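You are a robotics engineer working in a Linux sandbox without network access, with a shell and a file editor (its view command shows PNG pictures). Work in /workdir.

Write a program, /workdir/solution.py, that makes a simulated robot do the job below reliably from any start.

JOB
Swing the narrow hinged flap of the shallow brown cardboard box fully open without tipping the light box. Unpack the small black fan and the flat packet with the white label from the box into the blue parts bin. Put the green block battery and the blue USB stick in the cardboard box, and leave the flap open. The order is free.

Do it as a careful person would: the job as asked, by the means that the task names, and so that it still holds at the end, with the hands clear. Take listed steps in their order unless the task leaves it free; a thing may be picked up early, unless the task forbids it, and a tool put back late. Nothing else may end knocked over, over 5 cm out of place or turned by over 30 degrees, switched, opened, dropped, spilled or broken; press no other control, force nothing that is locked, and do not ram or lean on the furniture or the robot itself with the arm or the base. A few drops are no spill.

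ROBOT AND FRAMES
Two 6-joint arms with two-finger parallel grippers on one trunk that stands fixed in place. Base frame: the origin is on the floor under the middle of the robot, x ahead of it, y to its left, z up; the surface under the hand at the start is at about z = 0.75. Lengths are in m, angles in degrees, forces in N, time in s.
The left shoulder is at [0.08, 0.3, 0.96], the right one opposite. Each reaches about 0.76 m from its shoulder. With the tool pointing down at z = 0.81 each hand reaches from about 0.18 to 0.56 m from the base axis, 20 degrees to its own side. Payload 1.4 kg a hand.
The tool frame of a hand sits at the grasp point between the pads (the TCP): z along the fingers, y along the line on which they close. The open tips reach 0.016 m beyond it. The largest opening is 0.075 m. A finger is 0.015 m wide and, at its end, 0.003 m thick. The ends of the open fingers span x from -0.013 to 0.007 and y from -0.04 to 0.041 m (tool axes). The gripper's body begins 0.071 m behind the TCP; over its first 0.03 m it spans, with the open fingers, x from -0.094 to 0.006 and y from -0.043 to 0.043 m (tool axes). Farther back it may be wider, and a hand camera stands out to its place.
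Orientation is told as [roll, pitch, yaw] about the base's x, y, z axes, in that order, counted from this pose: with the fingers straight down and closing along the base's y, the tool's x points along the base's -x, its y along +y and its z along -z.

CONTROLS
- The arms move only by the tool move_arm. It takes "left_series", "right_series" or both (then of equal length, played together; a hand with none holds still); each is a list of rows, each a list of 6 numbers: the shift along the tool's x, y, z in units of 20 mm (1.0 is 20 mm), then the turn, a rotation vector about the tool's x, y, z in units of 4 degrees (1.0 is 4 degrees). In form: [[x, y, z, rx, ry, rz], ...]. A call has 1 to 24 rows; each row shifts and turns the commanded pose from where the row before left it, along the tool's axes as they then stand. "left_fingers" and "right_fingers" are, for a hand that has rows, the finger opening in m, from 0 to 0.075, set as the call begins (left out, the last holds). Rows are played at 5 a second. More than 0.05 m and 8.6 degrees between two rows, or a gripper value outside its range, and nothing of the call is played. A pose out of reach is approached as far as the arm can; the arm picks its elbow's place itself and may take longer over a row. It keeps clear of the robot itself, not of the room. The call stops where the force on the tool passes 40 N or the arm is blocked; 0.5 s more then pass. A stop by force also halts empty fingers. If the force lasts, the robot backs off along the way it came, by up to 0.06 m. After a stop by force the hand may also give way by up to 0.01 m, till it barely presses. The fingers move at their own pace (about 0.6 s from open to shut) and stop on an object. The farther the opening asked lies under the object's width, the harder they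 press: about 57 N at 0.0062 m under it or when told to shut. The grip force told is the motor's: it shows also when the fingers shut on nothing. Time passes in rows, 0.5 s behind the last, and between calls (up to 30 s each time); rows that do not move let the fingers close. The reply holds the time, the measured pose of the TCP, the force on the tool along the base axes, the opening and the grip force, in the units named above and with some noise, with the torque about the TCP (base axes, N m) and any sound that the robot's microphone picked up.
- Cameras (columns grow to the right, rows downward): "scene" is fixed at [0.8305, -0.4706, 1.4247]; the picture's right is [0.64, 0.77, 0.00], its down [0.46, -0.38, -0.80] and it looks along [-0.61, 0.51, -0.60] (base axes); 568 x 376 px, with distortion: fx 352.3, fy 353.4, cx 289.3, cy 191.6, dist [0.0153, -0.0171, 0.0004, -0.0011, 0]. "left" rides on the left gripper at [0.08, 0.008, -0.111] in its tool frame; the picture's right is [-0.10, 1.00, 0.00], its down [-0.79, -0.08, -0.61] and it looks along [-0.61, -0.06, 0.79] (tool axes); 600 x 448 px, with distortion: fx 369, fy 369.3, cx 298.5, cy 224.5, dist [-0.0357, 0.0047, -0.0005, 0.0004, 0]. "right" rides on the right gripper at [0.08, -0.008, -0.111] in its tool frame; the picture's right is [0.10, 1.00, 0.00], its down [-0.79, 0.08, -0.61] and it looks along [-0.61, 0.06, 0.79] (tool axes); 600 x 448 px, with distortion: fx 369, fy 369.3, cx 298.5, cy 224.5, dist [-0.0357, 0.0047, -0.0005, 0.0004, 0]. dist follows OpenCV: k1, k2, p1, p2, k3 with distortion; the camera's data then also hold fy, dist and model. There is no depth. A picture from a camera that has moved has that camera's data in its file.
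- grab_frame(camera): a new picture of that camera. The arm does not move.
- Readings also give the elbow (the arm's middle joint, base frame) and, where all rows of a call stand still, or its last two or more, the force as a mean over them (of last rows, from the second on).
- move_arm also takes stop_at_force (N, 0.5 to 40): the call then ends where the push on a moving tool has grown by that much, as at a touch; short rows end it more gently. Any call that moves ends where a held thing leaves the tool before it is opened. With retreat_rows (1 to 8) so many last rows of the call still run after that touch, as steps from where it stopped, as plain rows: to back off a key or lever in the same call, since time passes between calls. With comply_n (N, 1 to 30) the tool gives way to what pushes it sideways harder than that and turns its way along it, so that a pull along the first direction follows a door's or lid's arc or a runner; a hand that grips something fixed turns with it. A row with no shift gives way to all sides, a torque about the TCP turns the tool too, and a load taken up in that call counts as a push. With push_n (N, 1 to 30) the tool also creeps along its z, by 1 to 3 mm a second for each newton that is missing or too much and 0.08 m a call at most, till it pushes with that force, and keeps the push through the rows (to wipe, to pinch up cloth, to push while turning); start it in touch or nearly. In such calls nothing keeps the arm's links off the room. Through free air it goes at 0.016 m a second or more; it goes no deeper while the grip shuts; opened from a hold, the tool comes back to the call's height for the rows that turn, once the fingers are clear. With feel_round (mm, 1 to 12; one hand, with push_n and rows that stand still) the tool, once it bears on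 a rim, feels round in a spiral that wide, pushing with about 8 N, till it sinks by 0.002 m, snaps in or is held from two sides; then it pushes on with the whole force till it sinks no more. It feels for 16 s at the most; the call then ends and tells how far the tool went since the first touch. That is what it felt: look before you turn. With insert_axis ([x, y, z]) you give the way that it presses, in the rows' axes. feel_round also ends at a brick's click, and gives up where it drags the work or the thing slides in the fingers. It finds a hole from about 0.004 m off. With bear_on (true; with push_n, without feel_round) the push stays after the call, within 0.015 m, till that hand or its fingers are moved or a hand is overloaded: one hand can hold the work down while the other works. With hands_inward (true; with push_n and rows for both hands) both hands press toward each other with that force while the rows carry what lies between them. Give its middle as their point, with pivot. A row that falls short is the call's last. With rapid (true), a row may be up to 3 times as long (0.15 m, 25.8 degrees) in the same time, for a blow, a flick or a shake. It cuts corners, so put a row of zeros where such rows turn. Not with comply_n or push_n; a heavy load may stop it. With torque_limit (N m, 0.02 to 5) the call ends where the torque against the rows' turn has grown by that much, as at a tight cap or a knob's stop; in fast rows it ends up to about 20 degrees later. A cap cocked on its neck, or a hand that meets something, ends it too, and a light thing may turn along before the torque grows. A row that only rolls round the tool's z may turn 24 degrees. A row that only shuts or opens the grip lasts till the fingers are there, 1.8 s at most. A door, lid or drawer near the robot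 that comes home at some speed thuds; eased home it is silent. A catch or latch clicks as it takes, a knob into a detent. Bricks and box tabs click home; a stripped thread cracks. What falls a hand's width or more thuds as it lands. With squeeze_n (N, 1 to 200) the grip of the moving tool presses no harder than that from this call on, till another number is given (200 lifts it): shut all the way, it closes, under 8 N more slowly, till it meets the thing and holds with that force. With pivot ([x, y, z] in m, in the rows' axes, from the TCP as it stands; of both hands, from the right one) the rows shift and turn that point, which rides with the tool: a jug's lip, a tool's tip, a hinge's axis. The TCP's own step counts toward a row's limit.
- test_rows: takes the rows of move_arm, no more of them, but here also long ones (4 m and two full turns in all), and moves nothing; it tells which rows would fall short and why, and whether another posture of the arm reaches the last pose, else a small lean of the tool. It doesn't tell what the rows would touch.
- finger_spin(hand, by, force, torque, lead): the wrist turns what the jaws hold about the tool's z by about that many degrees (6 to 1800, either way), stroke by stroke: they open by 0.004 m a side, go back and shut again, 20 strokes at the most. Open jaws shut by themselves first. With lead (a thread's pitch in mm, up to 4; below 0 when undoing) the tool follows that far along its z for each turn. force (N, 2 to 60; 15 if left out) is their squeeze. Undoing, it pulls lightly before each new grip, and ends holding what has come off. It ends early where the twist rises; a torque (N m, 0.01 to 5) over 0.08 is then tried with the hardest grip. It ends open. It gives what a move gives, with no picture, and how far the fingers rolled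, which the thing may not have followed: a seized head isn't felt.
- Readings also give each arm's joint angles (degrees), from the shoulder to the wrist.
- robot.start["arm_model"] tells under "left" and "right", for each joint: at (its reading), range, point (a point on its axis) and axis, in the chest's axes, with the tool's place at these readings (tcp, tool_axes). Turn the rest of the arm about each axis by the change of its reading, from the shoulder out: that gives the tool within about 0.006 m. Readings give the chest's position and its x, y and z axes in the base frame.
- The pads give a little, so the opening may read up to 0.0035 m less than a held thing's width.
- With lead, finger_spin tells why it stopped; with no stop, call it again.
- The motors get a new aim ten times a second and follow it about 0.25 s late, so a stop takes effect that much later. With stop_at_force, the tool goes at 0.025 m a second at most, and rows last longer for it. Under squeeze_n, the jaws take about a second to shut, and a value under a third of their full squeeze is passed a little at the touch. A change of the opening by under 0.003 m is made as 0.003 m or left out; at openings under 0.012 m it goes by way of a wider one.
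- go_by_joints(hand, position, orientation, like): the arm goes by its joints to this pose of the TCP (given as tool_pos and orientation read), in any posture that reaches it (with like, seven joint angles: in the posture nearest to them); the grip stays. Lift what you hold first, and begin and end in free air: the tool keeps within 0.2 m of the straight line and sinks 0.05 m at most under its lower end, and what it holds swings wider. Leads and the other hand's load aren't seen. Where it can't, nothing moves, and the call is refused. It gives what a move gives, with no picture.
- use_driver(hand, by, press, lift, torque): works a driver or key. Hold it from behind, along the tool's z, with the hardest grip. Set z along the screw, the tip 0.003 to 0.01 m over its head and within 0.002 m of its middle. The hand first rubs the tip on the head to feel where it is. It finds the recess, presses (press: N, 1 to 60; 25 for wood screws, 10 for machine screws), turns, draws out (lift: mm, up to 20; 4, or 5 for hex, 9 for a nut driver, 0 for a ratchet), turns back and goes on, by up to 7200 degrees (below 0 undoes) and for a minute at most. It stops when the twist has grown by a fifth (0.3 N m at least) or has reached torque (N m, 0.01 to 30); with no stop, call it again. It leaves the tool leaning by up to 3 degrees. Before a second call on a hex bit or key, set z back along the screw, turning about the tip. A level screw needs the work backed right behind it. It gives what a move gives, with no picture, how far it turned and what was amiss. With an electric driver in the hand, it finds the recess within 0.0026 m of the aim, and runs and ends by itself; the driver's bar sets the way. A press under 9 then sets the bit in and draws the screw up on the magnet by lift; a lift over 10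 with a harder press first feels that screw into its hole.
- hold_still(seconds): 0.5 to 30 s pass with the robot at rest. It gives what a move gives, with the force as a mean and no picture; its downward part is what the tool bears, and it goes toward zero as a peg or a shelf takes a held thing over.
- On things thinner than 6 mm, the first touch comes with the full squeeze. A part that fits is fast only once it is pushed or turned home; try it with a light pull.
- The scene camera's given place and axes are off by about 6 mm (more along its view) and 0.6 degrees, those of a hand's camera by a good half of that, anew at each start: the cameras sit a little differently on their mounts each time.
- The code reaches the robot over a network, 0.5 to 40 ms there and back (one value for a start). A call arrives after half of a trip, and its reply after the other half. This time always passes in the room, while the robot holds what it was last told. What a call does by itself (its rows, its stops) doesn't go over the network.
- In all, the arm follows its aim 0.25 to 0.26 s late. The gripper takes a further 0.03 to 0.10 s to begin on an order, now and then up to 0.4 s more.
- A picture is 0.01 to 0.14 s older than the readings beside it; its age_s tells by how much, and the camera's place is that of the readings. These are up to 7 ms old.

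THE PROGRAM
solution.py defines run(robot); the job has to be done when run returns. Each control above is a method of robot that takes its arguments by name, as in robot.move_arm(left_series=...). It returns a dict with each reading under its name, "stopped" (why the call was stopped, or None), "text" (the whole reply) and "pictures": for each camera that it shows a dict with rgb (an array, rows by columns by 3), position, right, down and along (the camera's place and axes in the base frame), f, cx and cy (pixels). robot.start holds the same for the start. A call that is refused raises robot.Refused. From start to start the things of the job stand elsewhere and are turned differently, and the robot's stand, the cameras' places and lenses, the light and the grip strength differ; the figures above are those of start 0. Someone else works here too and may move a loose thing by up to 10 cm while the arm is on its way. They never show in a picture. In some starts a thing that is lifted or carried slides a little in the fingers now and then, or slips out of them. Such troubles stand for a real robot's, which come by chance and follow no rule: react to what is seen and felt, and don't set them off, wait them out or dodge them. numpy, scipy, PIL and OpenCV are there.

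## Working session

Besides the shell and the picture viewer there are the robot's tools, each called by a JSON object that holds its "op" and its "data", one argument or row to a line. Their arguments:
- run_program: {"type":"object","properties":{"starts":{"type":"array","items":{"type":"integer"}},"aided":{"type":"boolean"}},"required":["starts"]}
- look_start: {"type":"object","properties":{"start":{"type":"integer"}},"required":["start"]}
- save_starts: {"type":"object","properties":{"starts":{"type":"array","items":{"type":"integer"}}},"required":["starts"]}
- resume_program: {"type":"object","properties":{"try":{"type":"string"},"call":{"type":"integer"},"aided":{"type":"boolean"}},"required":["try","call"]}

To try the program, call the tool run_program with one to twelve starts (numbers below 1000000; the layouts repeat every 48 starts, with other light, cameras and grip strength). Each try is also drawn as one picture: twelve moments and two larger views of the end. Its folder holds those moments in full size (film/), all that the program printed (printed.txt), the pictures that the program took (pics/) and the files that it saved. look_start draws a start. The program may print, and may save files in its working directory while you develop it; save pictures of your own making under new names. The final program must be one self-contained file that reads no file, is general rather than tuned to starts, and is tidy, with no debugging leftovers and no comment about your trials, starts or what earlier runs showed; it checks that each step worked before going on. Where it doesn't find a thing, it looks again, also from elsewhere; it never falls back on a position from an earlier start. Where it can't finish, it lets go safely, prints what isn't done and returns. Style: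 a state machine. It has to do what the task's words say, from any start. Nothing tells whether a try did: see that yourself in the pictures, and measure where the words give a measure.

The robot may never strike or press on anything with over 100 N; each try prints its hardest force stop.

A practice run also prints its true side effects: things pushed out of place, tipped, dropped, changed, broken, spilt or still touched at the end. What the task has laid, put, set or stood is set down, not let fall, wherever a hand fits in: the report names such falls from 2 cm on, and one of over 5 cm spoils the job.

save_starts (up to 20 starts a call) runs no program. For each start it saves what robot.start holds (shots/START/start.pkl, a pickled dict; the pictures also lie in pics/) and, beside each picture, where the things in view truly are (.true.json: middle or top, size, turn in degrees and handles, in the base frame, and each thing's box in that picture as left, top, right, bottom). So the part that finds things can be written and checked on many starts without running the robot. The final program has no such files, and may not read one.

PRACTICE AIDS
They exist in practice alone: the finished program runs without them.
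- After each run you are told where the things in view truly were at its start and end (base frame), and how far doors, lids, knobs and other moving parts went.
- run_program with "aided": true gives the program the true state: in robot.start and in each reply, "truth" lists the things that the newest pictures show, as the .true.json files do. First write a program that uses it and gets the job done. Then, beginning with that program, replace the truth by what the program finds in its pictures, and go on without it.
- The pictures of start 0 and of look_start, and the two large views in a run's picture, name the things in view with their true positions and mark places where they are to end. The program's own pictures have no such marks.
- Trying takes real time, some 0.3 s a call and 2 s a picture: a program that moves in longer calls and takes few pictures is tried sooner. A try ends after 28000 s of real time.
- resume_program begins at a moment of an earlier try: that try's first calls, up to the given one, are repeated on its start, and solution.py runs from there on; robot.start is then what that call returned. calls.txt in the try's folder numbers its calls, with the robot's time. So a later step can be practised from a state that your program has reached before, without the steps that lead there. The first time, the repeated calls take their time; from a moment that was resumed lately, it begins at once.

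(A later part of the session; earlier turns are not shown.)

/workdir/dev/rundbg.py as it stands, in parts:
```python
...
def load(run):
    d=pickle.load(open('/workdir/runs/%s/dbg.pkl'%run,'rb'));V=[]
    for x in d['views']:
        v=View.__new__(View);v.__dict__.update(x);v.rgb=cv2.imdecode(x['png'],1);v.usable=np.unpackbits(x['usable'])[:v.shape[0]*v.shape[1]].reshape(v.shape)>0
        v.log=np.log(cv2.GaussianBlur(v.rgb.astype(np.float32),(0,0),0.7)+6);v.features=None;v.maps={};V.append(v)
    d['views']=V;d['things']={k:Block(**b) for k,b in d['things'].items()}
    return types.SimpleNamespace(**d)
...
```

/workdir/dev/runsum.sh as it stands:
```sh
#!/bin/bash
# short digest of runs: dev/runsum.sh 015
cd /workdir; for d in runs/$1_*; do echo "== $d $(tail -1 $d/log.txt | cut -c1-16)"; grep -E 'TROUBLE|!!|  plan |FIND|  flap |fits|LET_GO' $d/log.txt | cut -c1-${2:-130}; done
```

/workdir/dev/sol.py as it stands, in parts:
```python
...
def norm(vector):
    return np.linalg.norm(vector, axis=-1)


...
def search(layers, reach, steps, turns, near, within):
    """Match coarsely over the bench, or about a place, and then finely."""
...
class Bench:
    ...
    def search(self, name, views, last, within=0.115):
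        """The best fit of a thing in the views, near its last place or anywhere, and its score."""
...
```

{"op": "run_program", "data": {
  "starts": [10,20,21,23,25,29],
  "aided": true
}}

```text
start 10: the program ran to its end; ended at 453 s after 185 calls; force stops 0; side effects: none; picture: runs/019_start10/film.png
truly, at the start (base frame, m): mailer flap middle [0.21, -0.469, 0.784], turned to 190.0 degrees (shut 190.0, open 0.0); spare case fan middle [0.204, -0.441, 0.766], turned -133.0 degrees; blue parts bin middle [0.477, -0.069, 0.812], turned -27.0 degrees; screw packet middle [0.255, -0.403, 0.76], turned -45.0 degrees; block battery middle [0.334, -0.319, 0.774], turned 65.0 degrees; open mailer box top [0.24, -0.417, 0.754], turned -135.0 degrees; usb stick middle [0.313, -0.226, 0.754], turned -121.0 degrees; cable tie middle [0.283, -0.684, 0.752], turned -67.0 degrees; monitor power cord middle [0.283, -0.805, 0.764]; grey network lead middle [0.322, -0.686, 0.755]; grey network lead middle [0.3, -0.634, 0.757]; grey network lead middle [0.306, -0.6, 0.756]; grey network lead middle [0.298, -0.576, 0.755]; usb plug middle [0.15, -0.549, 0.754], turned 160.0 degrees; computer power cord middle [0.407, -0.687, 0.772]; video lead middle [0.028, -0.782, 0.794]
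truly, at the end (base frame, m): mailer flap middle [0.201, -0.49, 0.77], turned to 0.7 degrees (shut 190.0, open 0.0); spare case fan middle [0.446, -0.126, 0.766], turned -118.0 degrees; blue parts bin middle [0.477, -0.069, 0.812], turned -27.0 degrees; screw packet middle [0.474, -0.015, 0.76], turned -117.0 degrees; block battery middle [0.236, -0.372, 0.778], turned -55.0 degrees; open mailer box top [0.273, -0.422, 0.754], turned -146.0 degrees; usb stick middle [0.312, -0.442, 0.758], turned 65.0 degrees; open mailer box middle [0.273, -0.422, 0.765], turned -144.0 degrees; usb lead middle [0.28, -0.544, 0.761]; grey network lead middle [0.298, -0.576, 0.755]; grey network lead middle [0.306, -0.6, 0.756]; far usb plug middle [0.441, -0.47, 0.754], turned 34.0 degrees; usb plug middle [0.113, -0.546, 0.758], turned 142.0 degrees; grey network lead middle [0.3, -0.634, 0.757]; open desktop computer middle [0.006, -0.569, 0.919], turned 154.0 degrees; memory module middle [0.439, -0.325, 0.752], turned -43.0 degrees
truly, parts that move: mailer flap turns from 190 (shut) to 0 (open) degrees: 190 at the start, -0 to 190 on the way, 0.7 at the end; dock erase button slides from 0 (shut) to 2 (open) mm: -0 at the start, -0 to -0 on the way, -0 at the end; dock test button slides from 0 (shut) to 2 (open) mm: -0 at the start, -0 to -0 on the way, -0 at the end; dock clone button slides from 0 (shut) to 2 (open) mm: -0 at the start, -0 to -0 on the way, -0 at the end
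done

start 20: the program ran to its end; ended at 532 s after 204 calls; force stops 0; side effects: none; picture: runs/019_start20/film.png
truly, at the start (base frame, m): mailer flap middle [0.48, -0.183, 0.784], turned to 190.0 degrees (shut 190.0, open 0.0); spare case fan middle [0.456, -0.167, 0.766], turned -88.0 degrees; blue parts bin middle [0.355, 0.25, 0.812], turned 161.0 degrees; screw packet middle [0.465, -0.105, 0.76], turned 0.0 degrees; block battery middle [0.343, 0.062, 0.774], turned -87.0 degrees; open mailer box top [0.465, -0.125, 0.754], turned -90.0 degrees; usb stick middle [0.396, 0.07, 0.754], turned -89.0 degrees; open desktop computer middle [0.407, -0.398, 0.919], turned -161.0 degrees; cross screwdriver middle [0.535, 0.295, 0.765], turned -86.0 degrees; usb plug middle [0.494, -0.283, 0.754], turned -155.0 degrees; open mailer box middle [0.465, -0.125, 0.765], turned -88.0 degrees; hard drive middle [0.592, 0.455, 0.76], turned -89.0 degrees; dock test button middle [0.659, 0.32, 0.777], slid to -0.0 (shut 0.0, open 0.002); dock erase button middle [0.659, 0.275, 0.777], slid to -0.0 (shut 0.0, open 0.002); dock clone button middle [0.659, 0.365, 0.777], slid to -0.0 (shut 0.0, open 0.002); memory module middle [0.54, 0.081, 0.752], turned 2.0 degrees
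truly, at the end (base frame, m): mailer flap middle [0.482, -0.223, 0.77], turned to 0.3 degrees (shut 190.0, open 0.0); spare case fan middle [0.347, 0.267, 0.766], turned -21.0 degrees; blue parts bin middle [0.369, 0.331, 0.812], turned 161.0 degrees; screw packet middle [0.38, 0.372, 0.76], turned 72.0 degrees; block battery middle [0.493, -0.128, 0.778], turned -89.0 degrees; open mailer box top [0.466, -0.126, 0.754], turned -90.0 degrees; usb stick middle [0.415, -0.108, 0.758], turned 122.0 degrees; open desktop computer middle [0.407, -0.398, 0.919], turned -161.0 degrees; disc tray middle [0.254, -0.411, 0.844], slid to 0.0 (shut 0.0, open 0.09); usb plug middle [0.464, -0.311, 0.757], turned -179.0 degrees; open mailer box middle [0.466, -0.126, 0.765], turned -88.0 degrees; usb lead middle [0.576, -0.187, 0.762]; cross screwdriver middle [0.535, 0.295, 0.765], turned -86.0 degrees; grey network lead middle [0.618, -0.196, 0.755]; hard drive middle [0.592, 0.455, 0.76], turned -89.0 degrees; grey network lead middle [0.641, -0.208, 0.756]
truly, parts that move: mailer flap turns from 190 (shut) to 0 (open) degrees: 190 at the start, -0 to 190 on the way, 0.3 at the end; dock test button slides from 0 (shut) to 2 (open) mm: -0 at the start, -0 to -0 on the way, -0 at the end; dock erase button slides from 0 (shut) to 2 (open) mm: -0 at the start, -0 to -0 on the way, -0 at the end; dock clone button slides from 0 (shut) to 2 (open) mm: -0 at the start, -0 to -0 on the way, -0 at the end; label print button slides from 0 (shut) to 2 (open) mm: -0 at the start, -0 to -0 on the way, -0 at the end; disc tray slides from 0 (shut) to 90 (open) mm: 0 at the start, 0 to 0 on the way, 0 at the end
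done

start 21: the program ran to its end; ended at 457 s after 185 calls; force stops 0; side effects: none; picture: runs/019_start21/film.png
truly, at the start (base frame, m): mailer flap middle [0.246, -0.504, 0.784], turned to 190.0 degrees (shut 190.0, open 0.0); spare case fan middle [0.24, -0.476, 0.766], turned -133.0 degrees; blue parts bin middle [0.509, -0.04, 0.812], turned 49.0 degrees; screw packet middle [0.29, -0.438, 0.76], turned -45.0 degrees; block battery middle [0.274, -0.187, 0.774], turned 65.0 degrees; open mailer box top [0.276, -0.453, 0.754], turned -135.0 degrees; usb stick middle [0.407, -0.285, 0.754], turned -64.0 degrees; usb plug middle [0.185, -0.585, 0.754], turned 160.0 degrees; open desktop computer middle [0.041, -0.605, 0.919], turned 154.0 degrees; open mailer box middle [0.276, -0.453, 0.765], turned -133.0 degrees; usb lead middle [0.348, -0.543, 0.768]; grey network lead middle [0.333, -0.611, 0.755]; memory module middle [-0.01, -0.602, 1.001], turned 154.0 degrees; grey network lead middle [0.342, -0.635, 0.756]; keyboard and mouse receiver middle [0.191, -0.702, 1.039], turned 154.0 degrees; grey network lead middle [0.336, -0.669, 0.757]
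truly, at the end (base frame, m): mailer flap middle [0.214, -0.549, 0.771], turned to 1.5 degrees (shut 190.0, open 0.0); spare case fan middle [0.558, -0.082, 0.766], turned -42.0 degrees; blue parts bin middle [0.509, -0.04, 0.812], turned 49.0 degrees; screw packet middle [0.465, 0.001, 0.76], turned 49.0 degrees; block battery middle [0.307, -0.499, 0.778], turned -38.0 degrees; open mailer box top [0.264, -0.463, 0.754], turned -130.0 degrees; usb stick middle [0.243, -0.457, 0.758], turned -159.0 degrees; open mailer box middle [0.264, -0.463, 0.765], turned -128.0 degrees; usb lead middle [0.31, -0.581, 0.762]; grey network lead middle [0.333, -0.611, 0.755]; usb plug middle [0.145, -0.579, 0.757], turned 126.0 degrees; grey network lead middle [0.342, -0.635, 0.756]; open desktop computer middle [0.041, -0.605, 0.919], turned 154.0 degrees; far usb plug middle [0.474, -0.504, 0.754], turned 31.0 degrees; memory module middle [0.474, -0.361, 0.752], turned -43.0 degrees; grey network lead middle [0.336, -0.669, 0.757]
truly, parts that move: mailer flap turns from 190 (shut) to 0 (open) degrees: 190 at the start, -0 to 190 on the way, 1.5 at the end; dock erase button slides from 0 (shut) to 2 (open) mm: -0 at the start, -0 to -0 on the way, -0 at the end; dock test button slides from 0 (shut) to 2 (open) mm: -0 at the start, -0 to -0 on the way, -0 at the end; dock clone button slides from 0 (shut) to 2 (open) mm: -0 at the start, -0 to -0 on the way, -0 at the end
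fan: the right hand was stopped: stopped in row 11 (right hand): the held thing left the tool; the commanded pose is now the measured one
done

start 23: the program ran to its end; ended at 427 s after 173 calls; force stops 0; side effects: none; picture: runs/019_start23/film.png
truly, at the start (base frame, m): mailer flap middle [0.246, -0.504, 0.784], turned to 190.0 degrees (shut 190.0, open 0.0); spare case fan middle [0.24, -0.476, 0.766], turned -133.0 degrees; blue parts bin middle [0.525, -0.036, 0.812], turned -59.0 degrees; screw packet middle [0.29, -0.438, 0.76], turned -45.0 degrees; block battery middle [0.292, -0.163, 0.774], turned 42.0 degrees; open mailer box top [0.276, -0.453, 0.754], turned -135.0 degrees; usb stick middle [0.414, -0.232, 0.754], turned -139.0 degrees; usb plug middle [0.185, -0.585, 0.754], turned 160.0 degrees; open desktop computer middle [0.041, -0.605, 0.919], turned 154.0 degrees; open mailer box middle [0.276, -0.453, 0.765], turned -133.0 degrees; usb lead middle [0.348, -0.543, 0.768]; memory module middle [-0.01, -0.602, 1.001], turned 154.0 degrees; grey network lead middle [0.333, -0.611, 0.755]; grey network lead middle [0.342, -0.635, 0.756]; grey network lead middle [0.336, -0.669, 0.757]; hard drive middle [-0.062, -0.515, 1.009], turned 154.0 degrees
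truly, at the end (base frame, m): mailer flap middle [0.215, -0.55, 0.771], turned to 1.8 degrees (shut 190.0, open 0.0); spare case fan middle [0.475, -0.065, 0.766], turned -147.0 degrees; blue parts bin middle [0.525, -0.036, 0.812], turned -59.0 degrees; screw packet middle [0.561, -0.04, 0.76], turned 30.0 degrees; block battery middle [0.311, -0.497, 0.778], turned 144.0 degrees; open mailer box top [0.263, -0.463, 0.754], turned -129.0 degrees; usb stick middle [0.263, -0.438, 0.758], turned 54.0 degrees; open mailer box middle [0.263, -0.463, 0.765], turned -127.0 degrees; usb lead middle [0.312, -0.581, 0.762]; grey network lead middle [0.333, -0.611, 0.755]; usb plug middle [0.147, -0.581, 0.757], turned 127.0 degrees; open desktop computer middle [0.041, -0.605, 0.919], turned 154.0 degrees; grey network lead middle [0.342, -0.635, 0.756]; far usb plug middle [0.477, -0.502, 0.754], turned 31.0 degrees; memory module middle [0.474, -0.361, 0.752], turned -43.0 degrees; grey network lead middle [0.336, -0.669, 0.757]
truly, parts that move: mailer flap turns from 190 (shut) to 0 (open) degrees: 190 at the start, 1.7 to 190 on the way, 1.8 at the end; dock erase button slides from 0 (shut) to 2 (open) mm: -0 at the start, -0 to -0 on the way, -0 at the end; dock test button slides from 0 (shut) to 2 (open) mm: -0 at the start, -0 to -0 on the way, -0 at the end; dock clone button slides from 0 (shut) to 2 (open) mm: -0 at the start, -0 to -0 on the way, -0 at the end
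done

start 25: the program ran to its end; ended at 541 s after 216 calls; force stops 0; side effects: none; picture: runs/019_start25/film.png
truly, at the start (base frame, m): mailer flap middle [0.63, -0.233, 0.784], turned to 190.0 degrees (shut 190.0, open 0.0); spare case fan middle [0.606, -0.217, 0.766], turned -88.0 degrees; blue parts bin middle [0.498, 0.262, 0.812], turned 25.0 degrees; screw packet middle [0.615, -0.155, 0.76], turned 0.0 degrees; block battery middle [0.432, -0.032, 0.774], turned -49.0 degrees; open mailer box top [0.615, -0.175, 0.754], turned -90.0 degrees; usb stick middle [0.502, -0.013, 0.754], turned -42.0 degrees; hard drive middle [0.42, -0.458, 1.009], turned -161.0 degrees; open desktop computer middle [0.557, -0.448, 0.919], turned -161.0 degrees; memory module middle [0.518, -0.482, 1.001], turned -161.0 degrees; usb plug middle [0.644, -0.333, 0.754], turned -155.0 degrees; open mailer box middle [0.615, -0.175, 0.765], turned -88.0 degrees; usb lead middle [0.73, -0.188, 0.768]; grey network lead middle [0.768, -0.246, 0.755]; cross screwdriver middle [0.685, 0.245, 0.765], turned -86.0 degrees; grey network lead middle [0.791, -0.258, 0.756]
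truly, at the end (base frame, m): mailer flap middle [0.638, -0.276, 0.771], turned to 2.0 degrees (shut 190.0, open 0.0); spare case fan middle [0.475, 0.316, 0.766], turned 26.0 degrees; blue parts bin middle [0.496, 0.261, 0.812], turned 25.0 degrees; screw packet middle [0.499, 0.263, 0.76], turned 25.0 degrees; block battery middle [0.555, -0.184, 0.778], turned 122.0 degrees; open mailer box top [0.62, -0.178, 0.754], turned -89.0 degrees; usb stick middle [0.62, -0.187, 0.758], turned -57.0 degrees; hard drive middle [0.42, -0.458, 1.009], turned -161.0 degrees; memory module middle [0.518, -0.482, 1.001], turned -161.0 degrees; open desktop computer middle [0.557, -0.448, 0.919], turned -161.0 degrees; open mailer box middle [0.62, -0.178, 0.765], turned -87.0 degrees; usb plug middle [0.615, -0.359, 0.757], turned 178.0 degrees; usb lead middle [0.729, -0.237, 0.762]
truly, parts that move: mailer flap turns from 190 (shut) to 0 (open) degrees: 190 at the start, -0 to 190 on the way, 2 at the end; dock test button slides from 0 (shut) to 2 (open) mm: -0 at the start, -0 to -0 on the way, -0 at the end; dock erase button slides from 0 (shut) to 2 (open) mm: -0 at the start, -0 to -0 on the way, -0 at the end; dock clone button slides from 0 (shut) to 2 (open) mm: -0 at the start, -0 to -0 on the way, -0 at the end
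stick: the fingers met something on the way down
done

start 29: the program ran to its end; ended at 421 s after 174 calls; force stops 0; side effects: none; picture: runs/019_start29/film.png
truly, at the start (base frame, m): mailer flap middle [0.246, -0.504, 0.784], turned to 190.0 degrees (shut 190.0, open 0.0); spare case fan middle [0.24, -0.476, 0.766], turned -133.0 degrees; blue parts bin middle [0.518, -0.042, 0.812], turned -119.0 degrees; screw packet middle [0.29, -0.438, 0.76], turned -45.0 degrees; block battery middle [0.297, -0.191, 0.774], turned -153.0 degrees; open mailer box top [0.276, -0.453, 0.754], turned -135.0 degrees; usb stick middle [0.415, -0.289, 0.754], turned 133.0 degrees; usb plug middle [0.185, -0.585, 0.754], turned 160.0 degrees; open desktop computer middle [0.041, -0.605, 0.919], turned 154.0 degrees; open mailer box middle [0.276, -0.453, 0.765], turned -133.0 degrees; usb lead middle [0.348, -0.543, 0.768]; grey network lead middle [0.333, -0.611, 0.755]; grey network lead middle [0.342, -0.635, 0.756]; grey network lead middle [0.336, -0.669, 0.757]; hard drive middle [-0.062, -0.515, 1.009], turned 154.0 degrees; cable tie middle [0.318, -0.719, 0.752], turned -67.0 degrees
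truly, at the end (base frame, m): mailer flap middle [0.212, -0.548, 0.771], turned to 3.1 degrees (shut 190.0, open 0.0); spare case fan middle [0.468, -0.011, 0.766], turned 146.0 degrees; blue parts bin middle [0.517, -0.042, 0.812], turned -119.0 degrees; screw packet middle [0.53, -0.088, 0.76], turned -30.0 degrees; block battery middle [0.282, -0.48, 0.778], turned 141.0 degrees; open mailer box top [0.261, -0.461, 0.754], turned -129.0 degrees; usb stick middle [0.222, -0.435, 0.758], turned -156.0 degrees; open mailer box middle [0.261, -0.461, 0.765], turned -127.0 degrees; usb lead middle [0.309, -0.58, 0.762]; grey network lead middle [0.333, -0.611, 0.755]; usb plug middle [0.144, -0.579, 0.756], turned 127.0 degrees; open desktop computer middle [0.041, -0.605, 0.919], turned 154.0 degrees; grey network lead middle [0.342, -0.635, 0.756]; far usb plug middle [0.475, -0.502, 0.754], turned 30.0 degrees; memory module middle [0.474, -0.361, 0.752], turned -43.0 degrees; grey network lead middle [0.336, -0.669, 0.757]
truly, parts that move: mailer flap turns from 190 (shut) to 0 (open) degrees: 190 at the start, 3.1 to 190 on the way, 3.1 at the end; dock erase button slides from 0 (shut) to 2 (open) mm: -0 at the start, -0 to -0 on the way, -0 at the end; dock test button slides from 0 (shut) to 2 (open) mm: -0 at the start, -0 to -0 on the way, -0 at the end
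done
```

```bash
cd /workdir; dev/runsum.sh 019 150 | grep -v "fits dir"; tail -qn1 runs/019_*/log.txt; grep -h "SHIFT_BOX\|see box" runs/019_start23/log.txt | head -12 | cut -c1-150
```

```text
== runs/019_start10  453/824 #185 pe
 191/326 #73   flap 193
 226/407 #88   flap 203
 226/409 #88   plan right -> bin cost 1.0 lean 0 roll -68 open 75 cpu 1.8
 280/518 #111   plan right -> bin cost 3.6 lean 0 roll -54 open 75 cpu 2.3
 330/611 #133 FIND packet packet
 334/618 #135   plan right -> box cost 1.0 lean 0 roll -61 open 44 cpu 1.2
 386/713 #157   plan right -> box cost 3.5 lean 10 roll -41 open 44 cpu 0.7
== runs/019_start20  532/949 #204 pe
 164/282 #60   flap 203
 164/285 #60   plan right -> None cost 1.0 lean 0 roll -70 open 75 cpu 2.7
 214/373 #81   plan left -> bin cost 7.8 lean 16 roll -111 open 75 cpu 2.0
 280/515 #105   plan right -> None cost 2.4 lean 0 roll 109 open 75 cpu 4.9
 340/616 #127   plan left -> bin cost 4.0 lean 10 roll -103 open 71 cpu 2.9
 408/737 #152   plan right -> box cost 1.0 lean 0 roll -35 open 44 cpu 0.8
 463/827 #175   plan right -> box cost 3.5 lean 10 roll -42 open 44 cpu 1.3
== runs/019_start21  457/763 #185 pe
 181/281 #73   flap 198
 181/283 #73   plan right -> bin cost 1.0 lean 0 roll -90 open 75 cpu 1.6
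 212/334 #84    !! stopped in row 11 (right hand): the held thing left the tool; the commanded pose is now the measured one {}
 212/334 #84 TROUBLE the right hand was stopped: stopped in row 11 (right hand): the held thing left the tool; the commanded pose is now the measured 
 217/343 #87 FIND fan fan
 227/371 #91   plan right -> bin cost 1.0 lean 0 roll -94 open 75 cpu 1.6
 279/473 #112   plan right -> bin cost 3.0 lean 10 roll 79 open 75 cpu 2.0
 337/571 #135   plan right -> box cost 1.0 lean 0 roll -28 open 44 cpu 1.3
 386/656 #156   plan right -> box cost 2.7 lean 0 roll -101 open 44 cpu 1.0
== runs/019_start23  427/743 #173 pe
 189/304 #73   flap 198
 189/305 #73   plan right -> bin cost 1.0 lean 0 roll -94 open 75 cpu 1.0
 239/410 #96   plan right -> bin cost 3.0 lean 10 roll -81 open 75 cpu 3.1
 292/513 #118 FIND packet packet
 295/519 #120   plan right -> box cost 1.5 lean 0 roll -95 open 52 cpu 1.0
 345/613 #142   plan right -> box cost 5.0 lean 10 roll -31 open 44 cpu 1.1
== runs/019_start25  541/905 #216 pe
 160/253 #61   flap 198
 160/255 #61   plan right -> None cost 1.4 lean 4 roll -85 open 75 cpu 2.2
 212/345 #83   plan left -> bin cost 2.0 lean 11 roll 77 open 75 cpu 1.6
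 275/471 #107   plan right -> None cost 4.2 lean 11 roll 95 open 75 cpu 3.0
 329/563 #130   plan left -> bin cost 2.5 lean 0 roll 26 open 75 cpu 2.3
 392/670 #153   plan right -> box cost 1.0 lean 0 roll -91 open 44 cpu 0.9
 449/762 #177   plan right -> box cost 2.7 lean 0 roll -99 open 44 cpu 0.9
 472/793 #185 TROUBLE the fingers met something on the way down
 478/800 #188   plan right -> box cost 2.7 lean 0 roll -100 open 44 cpu 1.0
== runs/019_start29  421/758 #174 pe
 191/319 #74   flap 198
 191/321 #74   plan right -> bin cost 1.0 lean 0 roll -96 open 75 cpu 1.5
 243/437 #97   plan right -> bin cost 3.7 lean 0 roll -79 open 75 cpu 2.6
 294/535 #119 FIND packet packet
 299/544 #121   plan right -> box cost 1.2 lean 0 roll 21 open 52 cpu 1.0
 307/564 #125   plan right -> box cost 1.0 lean 0 roll -2 open 44 cpu 1.0
 356/649 #147   plan right -> box cost 2.7 lean 0 roll 42 open 44 cpu 1.0
 453/824 #185 peak MB 453 cpu 111
 532/949 #204 peak MB 514 cpu 154
 457/763 #185 peak MB 479 cpu 116
 427/743 #173 peak MB 486 cpu 101
 541/905 #216 peak MB 465 cpu 148
 421/758 #174 peak MB 425 cpu 108
 122/203 #44   see box [18] 0.56 [266 -456 765] yaw -44 [210 155 30] err [-10 -3 0] moved [-1 0]
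 122/203 #44 SHIFT_BOX flap
 129/212 #47   see box [19] 0.25 [262 -450 765] yaw -45 [210 155 30] err [-14 3 0] moved [-4 6]
 149/245 #57   see box [20] 0.52 [252 -466 765] yaw -39 [210 155 30] err [-11 -3 0] moved [-1 -3]
 157/258 #61   see box [21, 22] 0.46 [254 -466 765] yaw -38 [210 155 30] err [-9 -3 0] moved [2 0]
 180/293 #70   see box [23] 0.36 [256 -466 765] yaw -38 [210 155 30] err [-7 -3 0] moved [4 0]
 199/318 #77   see box [25] 0.53 [254 -465 765] yaw -38 [210 155 30] err [-9 -2 0] moved [-2 1]
 221/361 #86   see box [28] 0.28 [267 -476 765] yaw -39 [210 155 30] err [4 -13 0] moved [11 -10]
 249/425 #99   see box [32] 0.49 [254 -466 765] yaw -38 [210 155 30] err [-9 -3 0] moved [-2 0]
 271/471 #108   see box [35] 0.14 [339 -464 765] yaw -53 [210 155 30] err [76 -1 0] moved [83 2]
 301/530 #123   see box [40] 0.25 [254 -468 765] yaw -38 [210 155 30] err [-9 -5 0] moved [-2 -2]
 329/580 #133   see box [43] 0.39 [253 -466 765] yaw -38 [210 155 30] err [-10 -3 0] moved [-3 0]
```

View /workdir/runs/019_start23/film.png

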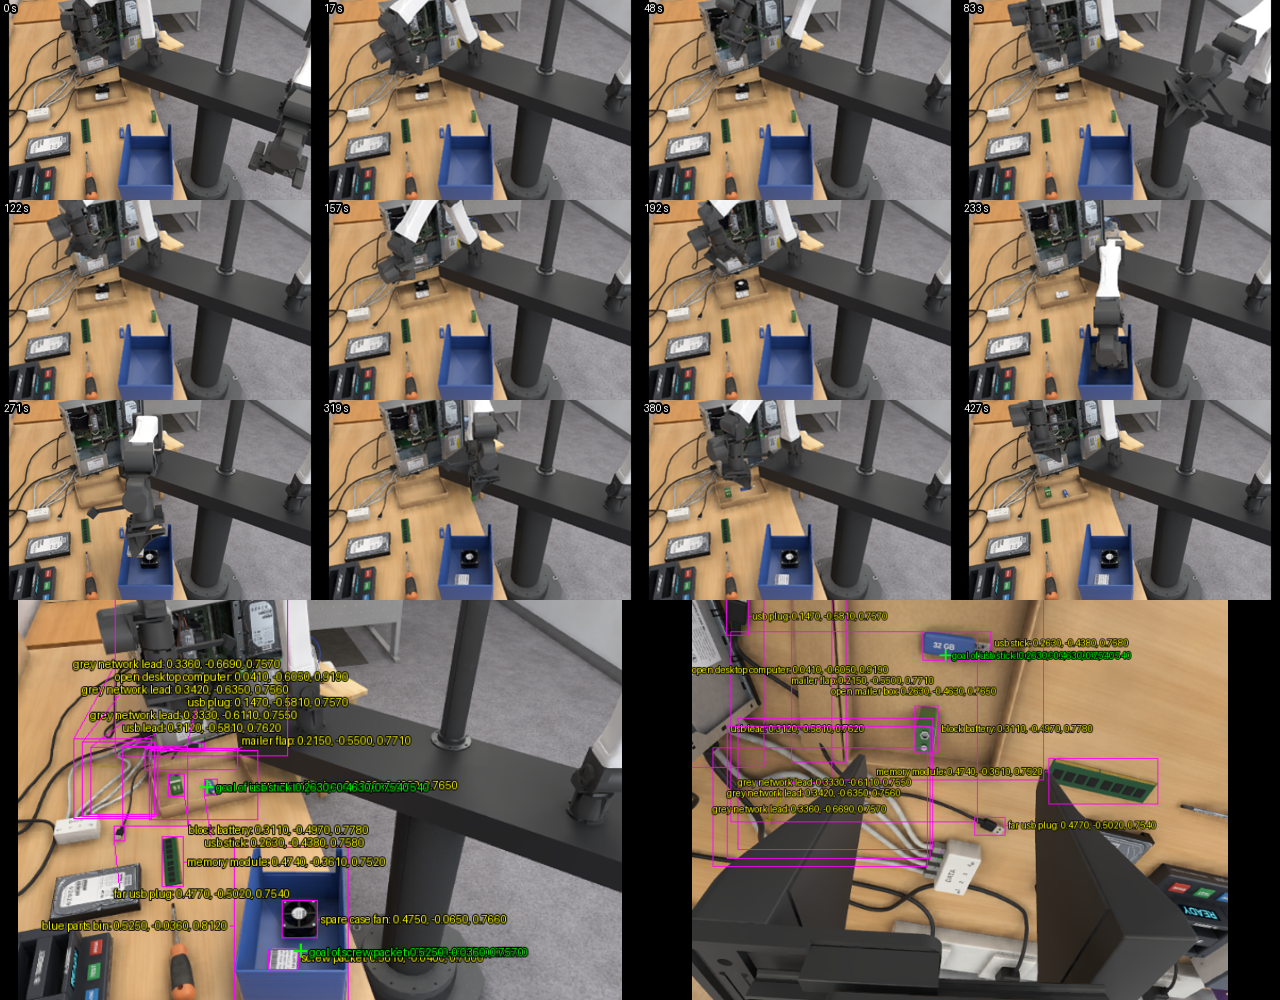

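```bash
cd /workdir; grep "#17[7-9] \|#18[0-9] \|#19[0-7] " runs/019_start25/log.txt | grep -v "see b\|view\|see fan\|see packet" | cut -c1-150
```

```text
 449/761 #177 APPROACH battery
 449/761 #177 APPROACH stick
 449/761 #177 PLAN stick
 449/762 #177   plan right -> box cost 2.7 lean 0 roll -99 open 44 cpu 0.9
 454/766 #178     play r 2 [544 -184 900] miss [-2.0 -1.7 -5.3] w43.7 F [-2 1 -1] {'right_fingers': 0.044}
 458/770 #179     play r 18 [491 -120 887] miss [-0.5 0.4 0.0] w43.7 F [-9 -5 -2] 
 462/775 #180     play r 18 [490 -5 877] miss [6.9 6.7 -0.3] w43.7 F [-9 -8 -2] 
 462/777 #181   stay battery [56] -0.00 [544 -188 776] yaw -13 [26 18 45] err [-12 -6 -2] moved [-0 -0]
 462/779 #181   stay box [56] 0.10 [604 -181 765] yaw 3 [210 155 30] err [-17 -5 0] moved [-3 1]
 462/784 #182   see stick [57] 0.85 [482 -6 754] yaw 137 [44 18 9] err [-20 7 0] moved [-1 4]
 468/788 #183     play r 8 [470 -19 794] miss [-13.0 -11.9 -13.6] w43.7 F [-1 -1 -1] {'right_fingers': np.float64(0.044)}
 468/789 #184   see stick [58] 0.68 [482 -8 754] yaw 138 [44 18 9] err [-20 5 0] moved [-1 -2]
 468/790 #184 PICK stick
 472/793 #185     play r 11 [487 -5 793] miss [4.6 3.8 13.5] w43.7 F [-4 -2 1] 
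 472/793 #185 TROUBLE the fingers met something on the way down
 472/793 #185 RECOVER stick
 477/798 #187     play r 15 [489 -4 940] miss [1.7 1.0 10.3] w43.7 F [3 1 0] 
 478/799 #188     play r 2 [489 -4 941] miss [1.7 0.9 10.9] w74.9 F [4 4 1] {'right_fingers': 0.075}
 478/799 #188 APPROACH stick
 478/799 #188 PLAN stick
 478/800 #188   plan right -> box cost 2.7 lean 0 roll -100 open 44 cpu 1.0
 481/803 #189     play r 2 [489 -3 942] miss [1.9 1.7 12.3] w43.7 F [4 4 2] {'right_fingers': 0.044}
 483/805 #190     play r 6 [485 -5 887] miss [2.7 4.0 9.0] w43.7 F [7 6 1] 
 483/807 #191   stay battery [59] -0.00 [544 -188 776] yaw -13 [26 18 45] err [-12 -6 -2] moved [-0 -0]
 483/809 #191   stay box [59] 0.11 [603 -179 765] yaw 2 [210 155 30] err [-18 -3 0] moved [-4 3]
 483/815 #192   see stick [60] 0.86 [484 -6 754] yaw 137 [44 18 9] err [-18 7 0] moved [2 1]
 490/818 #193     play r 9 [484 -10 810] miss [-0.3 -2.8 2.3] w43.7 F [1 1 0] {'right_fingers': np.float64(0.044)}
 490/819 #194   see stick [61] 0.87 [484 -9 754] yaw 137 [44 18 9] err [-18 4 0] moved [-0 -3]
 490/820 #194 PICK stick
 493/823 #195     play r 8 [485 -9 783] miss [0.3 0.8 3.0] w43.7 F [-2 -2 2] 
 495/825 #196     play r 9 [485 -9 770] miss [0.5 0.5 2.8] w43.7 F [-1 -1 1] 
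 497/827 #197     play r 6 [485 -9 768] miss [0.4 0.2 0.7] w43.7 F [5 4 4] 
```

```bash
cd /workdir; export OMP_NUM_THREADS=1; python - <<'E'
import sys;sys.path.insert(0,'dev')
import pickle,numpy as np
np.set_printoptions(precision=1,suppress=True,linewidth=170)
d=pickle.load(open('runs/019_start25/dbg.pkl','rb'))
for kw,o in d['moves']:
    if 440<o['clock']<498:
        r=np.array(kw['right_series'])
        print('%.1f'%o['clock'],len(r),'sum',r.sum(0)*[20,20,20,4,4,4],np.array(o['right_tool_pos'])*1000,np.array(o['right_joint angles']),np.array(o['right_contact_force']),np.array(o['right_torque'])*10)
print(d['start']['arm_model']['right']['range'])
E
grep -n "^ *1[78][0-9]" runs/019_start25/calls.txt | cut -c1-200 | sed -n 9,17p
```

```text
441.4 9 sum [ 3.4 -9.9 38.2  1.7  0.7  1.1] [ 558.8 -178.   803. ] [ 8.8 68.1  0.  39.2 69.6 88.4 65.5] [11.8  1.1  1.7] [-0.3  0.3  0.5]
443.8 9 sum [ 0.1 -0.8 12.   0.   0.   0. ] [ 558.3 -177.7  801.9] [ 8.8 67.3  0.  41.  68.3 88.3 65.5] [6.4 0.8 4.5] [-0.9  1.5  0.3]
444.9 2 sum [0. 0. 0. 0. 0. 0.] [ 558.1 -177.8  796. ] [ 8.8 67.8  0.  41.5 67.4 88.3 65.4] [ 1.7 -0.2  1.6] [-0.2  0.6  0.3]
447.8 12 sum [  -5.    14.7 -122.5   -8.8   -2.8   -0.5] [ 559.3 -179.6  903.8] [ 8.3 53.9  0.  44.  71.1 87.6 65.2] [-5.2  0.1 -1.6] [-1.  -0.8 -0.1]
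449.1 2 sum [0. 0. 0. 0. 0. 0.] [ 559.7 -179.6  904.4] [ 8.3 53.8  0.  44.1 71.  87.5 65.2] [5.  0.5 0.5] [-0.4  0.3 -0.4]
453.5 2 sum [0. 0. 0. 0. 0. 0.] [ 559.1 -179.9  903.6] [ 8.3 53.5  0.  44.6 70.7 87.5 65.2] [-1.5  0.8 -0.8] [-0.6 -0.1 -0.3]
457.6 18 sum [ 63.6  32.   27.    1.6   5.3 -97.2] [ 506.3 -111.9  886. ] [ 23.4  59.6   0.   35.9  77.6  87.2 -16.9] [-9.  -4.7 -1.8] [ 0.2  0.1 -0.3]
461.7 18 sum [-103.3    3.8   16.8   -3.7    1.3  -97. ] [502.2   8.  878.3] [ 38.7  64.9   0.   28.3  81.1  87.6 -98.3] [-9.  -8.5 -1.8] [ 2.1 -2.7 -0.5]
468.5 8 sum [-2.  13.2 72.1 -2.2  0.9 -0.8] [482.2  -5.4 793.3] [ 39.4  63.4   0.   50.3  65.8  88.8 -99. ] [-1.  -1.1 -0.8] [ 0.4  0.6 -0.3]
472.1 11 sum [  4.8 -12.8  13.6   3.7  -0.4  -1.1] [499.4   8.7 794.1] [  39.1   63.8    0.    49.6   61.3   88.  -100.5] [-3.9 -1.7  1.4] [-0.3  0.3  0. ]
477.1 15 sum [  -2.6  -26.6 -163.2   10.1    2.7   -0.1] [500.2   8.9 944.1] [  39.3   50.     0.    43.    72.9   88.7 -100.2] [2.8 0.8 0.4] [ 0.2  0.  -0.3]
478.2 2 sum [0. 0. 0. 0. 0. 0.] [500.2   8.8 944.8] [  39.2   49.9    0.    43.2   72.8   88.6 -100.3] [4.2 3.5 1.1] [-0.1  0.1  0.1]
481.1 2 sum [0. 0. 0. 0. 0. 0.] [500.4   9.6 946.3] [  39.3   49.6    0.    43.5   72.3   88.7 -100.2] [4.4 4.4 2. ] [0.1 0.2 0.3]
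483.1 6 sum [-3.1 16.1 61.9 -9.8 -2.7 -0.2] [496.8   8.4 887.7] [  39.2   62.8    0.    30.3   81.5   88.  -100.7] [6.8 5.7 0.7] [-0.3  0.  -0.7]
490.1 9 sum [ 5.7 12.4 81.8 -1.8  0.3  2.5] [496.4   3.4 810.3] [ 39.   63.4   0.   46.7  66.   88.5 -98.7] [1.3 1.  0.4] [-0.4  0.4 -0.4]
493.0 8 sum [ 0.7  1.7 30.2  0.1 -0.1 -0.2] [497.1   4.6 783.1] [ 39.1  65.1   0.   49.6  61.1  88.5 -98.6] [-1.7 -1.9  2.1] [-0.6  0.   0. ]
495.3 9 sum [ 0.3  0.8 12.   0.   0.   0. ] [497.4   4.4 770.9] [ 39.   66.1   0.   50.4  59.3  88.5 -98.7] [-0.9 -0.7  0.9] [-0.4  0.5 -0.1]
497.0 6 sum [ 0.   0.9  2.8 -0.2 -0.1 -0.2] [497.3   4.1 768.8] [ 39.   66.1   0.   50.8  58.9  88.5 -98.9] [4.7 4.4 3.6] [-0.8  1.3 -0.6]
[[-148.0, 173.0], [-88.0, 118.0], [0.0, 0.0], [2.0, 175.0], [-88.0, 88.0], [2.0, 178.0], [-118.0, 118.0]]
178:178 453.5 s move_arm
179:179 457.6 s move_arm
180:180 461.7 s move_arm
181:181 461.8 s grab_frame
182:182 465.6 s grab_frame
183:183 468.5 s move_arm
184:184 468.5 s grab_frame
185:185 472.1 s move_arm
186:186 473.6 s hold_still
```

```bash
cd /workdir; python - <<'E'
import re,glob,numpy as np,collections
C=collections.defaultdict(list)
for f in sorted(glob.glob('runs/01[789]_*/log.txt')):
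    st='';k=0
    for l in open(f):
        m=re.search(r'#\d+ ([A-Z_]+) ',l)
        if m and m[1] not in('PLAN','TROUBLE'): st=m[1];k=0
        m=re.search(r'play (\w) (\d+) \[(.*?)\] miss \[(.*?)\]',l)
        if m and int(m[2])>2:
            d=np.array(m[4].split(),float);k+=1
            C[st].append(np.linalg.norm(d))
            if np.linalg.norm(d)>9 and st not in('CALIBRATE','SURVEY','LEAVE','INSPECT','FIND'): print(f[5:-8],st,k,l.strip()[:110])
for s,v in C.items(): print(s,len(v),np.round(np.percentile(v,[50,90,99,100]),1))
E
```

```text
017_start3 APPROACH 1 352/564 #138     play l 17 [268 428 978] miss [-8.2 2.9 17.7] w75.0 F [3 0 2]
017_start47 PLACE 1 302/454 #123     play r 14 [492 19 802] miss [-2.5 -4.5 -11.1] w54.2 F [-5 -3 -1]
017_start47 PLACE 2 305/458 #124     play r 10 [496 27 793] miss [2.0 3.5 8.1] w54.2 F [-3 -3 2]
017_start47 PLACE 3 307/462 #125     play r 11 [498 27 780] miss [3.6 3.6 7.6] w54.2 F [-0 0 -0]
017_start47 PLACE 4 381/568 #155     play r 8 [223 -383 809] miss [-0.3 -1.3 13.1] w16.8 F [-4 4 22]
017_start7 PICK 3 193/286 #68     play r 12 [552 -155 840] miss [-1.7 0.5 -44.6] w35.8 F [9 4 1]
017_start7 PICK 4 230/334 #83     play r 12 [559 -94 872] miss [-1.3 0.0 -9.2] w54.4 F [8 3 0]
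017_start7 PLACE 4 254/373 #92     play r 12 [401 97 870] miss [-0.9 -2.0 -9.0] w66.2 F [-1 -3 -2]
017_start8 APPROACH 1 370/589 #147     play r 8 [471 -37 887] miss [0.5 0.4 9.7] w44.7 F [10 4 2]
017_start9 PICK 3 415/633 #162     play r 12 [423 107 882] miss [-1.3 -1.7 -11.5] w25.5 F [5 4 -1]
017_start9 PLACE 3 437/1359 #173     play r 9 [517 -142 809] miss [1.6 0.1 17.1] w25.5 F [6 0 9]
018_start15 PLACE 2 281/528 #103     play l 14 [370 252 866] miss [1.4 0.4 54.0] w10.4 F [2 0 1]
018_start15 PLACE 3 361/660 #129     play r 10 [365 122 781] miss [2.3 4.3 9.2] w54.3 F [-4 -7 1]
018_start15 CARRY 1 474/842 #179     play r 23 [567 -155 871] miss [-2.8 -0.3 -8.9] w17.4 F [5 1 -0]
018_start17 PICK 1 405/781 #155     play r 8 [479 21 793] miss [-3.0 -3.8 -9.7] w52.0 F [-2 -1 -0]
018_start18 PLACE 3 216/444 #78     play r 9 [351 191 787] miss [4.5 0.8 9.7] w59.5 F [5 9 5]
018_start18 CARRY 1 385/731 #141     play r 15 [371 -37 897] miss [3.7 28.9 -4.2] w0.0 F [0 -0 -0]
019_start25 OPEN_FLAP 8 144/231 #55     play r 10 [531 -247 886] miss [-2.0 -0.5 -9.6] w0.0 F [1 -0 -3]
019_start25 APPROACH 1 169/263 #63     play r 18 [527 -195 892] miss [-7.8 -2.3 -11.1] w74.9 F [11 3 2]
019_start25 CARRY 1 311/527 #120     play r 12 [443 64 870] miss [-4.5 -3.6 -7.5] w54.3 F [8 5 -0]
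019_start25 PLACE 2 439/745 #170     play r 11 [553 -181 843] miss [6.6 1.4 7.6] w16.7 F [-5 -1 -1]
019_start25 APPROACH 2 462/775 #180     play r 18 [490 -5 877] miss [6.9 6.7 -0.3] w43.7 F [-9 -8 -2]
019_start25 APPROACH 3 468/788 #183     play r 8 [470 -19 794] miss [-13.0 -11.9 -13.6] w43.7 F [-1 -1 -1] {'right_fingers': np.float
019_start25 PICK 1 472/793 #185     play r 11 [487 -5 793] miss [4.6 3.8 13.5] w43.7 F [-4 -2 1]
019_start25 RECOVER 1 477/798 #187     play r 15 [489 -4 940] miss [1.7 1.0 10.3] w43.7 F [3 1 0]
019_start25 APPROACH 1 483/805 #190     play r 6 [485 -5 887] miss [2.7 4.0 9.0] w43.7 F [7 6 1]
019_start25 PLACE 4 521/870 #207     play r 12 [602 -182 893] miss [3.2 -1.1 11.0] w29.3 F [-6 -3 -2]
SURVEY 54 [1.4 2.4 4.6 4.9]
CALIBRATE 351 [ 2.3  4.2  7.7 12.7]
OPEN_FLAP 140 [1.9 4.1 7.6 9.8]
SHIFT_BOX 66 [1.5 2.4 4.2 4.9]
CHECK_FLAP 55 [1.7 4.  6.6 6.8]
APPROACH 238 [ 2.3  4.3 12.4 22.3]
PICK 267 [ 2.   5.2 11.1 44.6]
CARRY 115 [ 2.9  5.8  9.4 29.4]
PLACE 372 [ 2.5  6.2 11.7 54. ]
FIND 39 [ 2.2  4.   9.3 12. ]
INSPECT 49 [1.9 3.4 4.8 5.2]
LEAVE 22 [1.9 3.  4.1 4.3]
RECOVER 14 [ 2.4  5.2  9.9 10.5]
```

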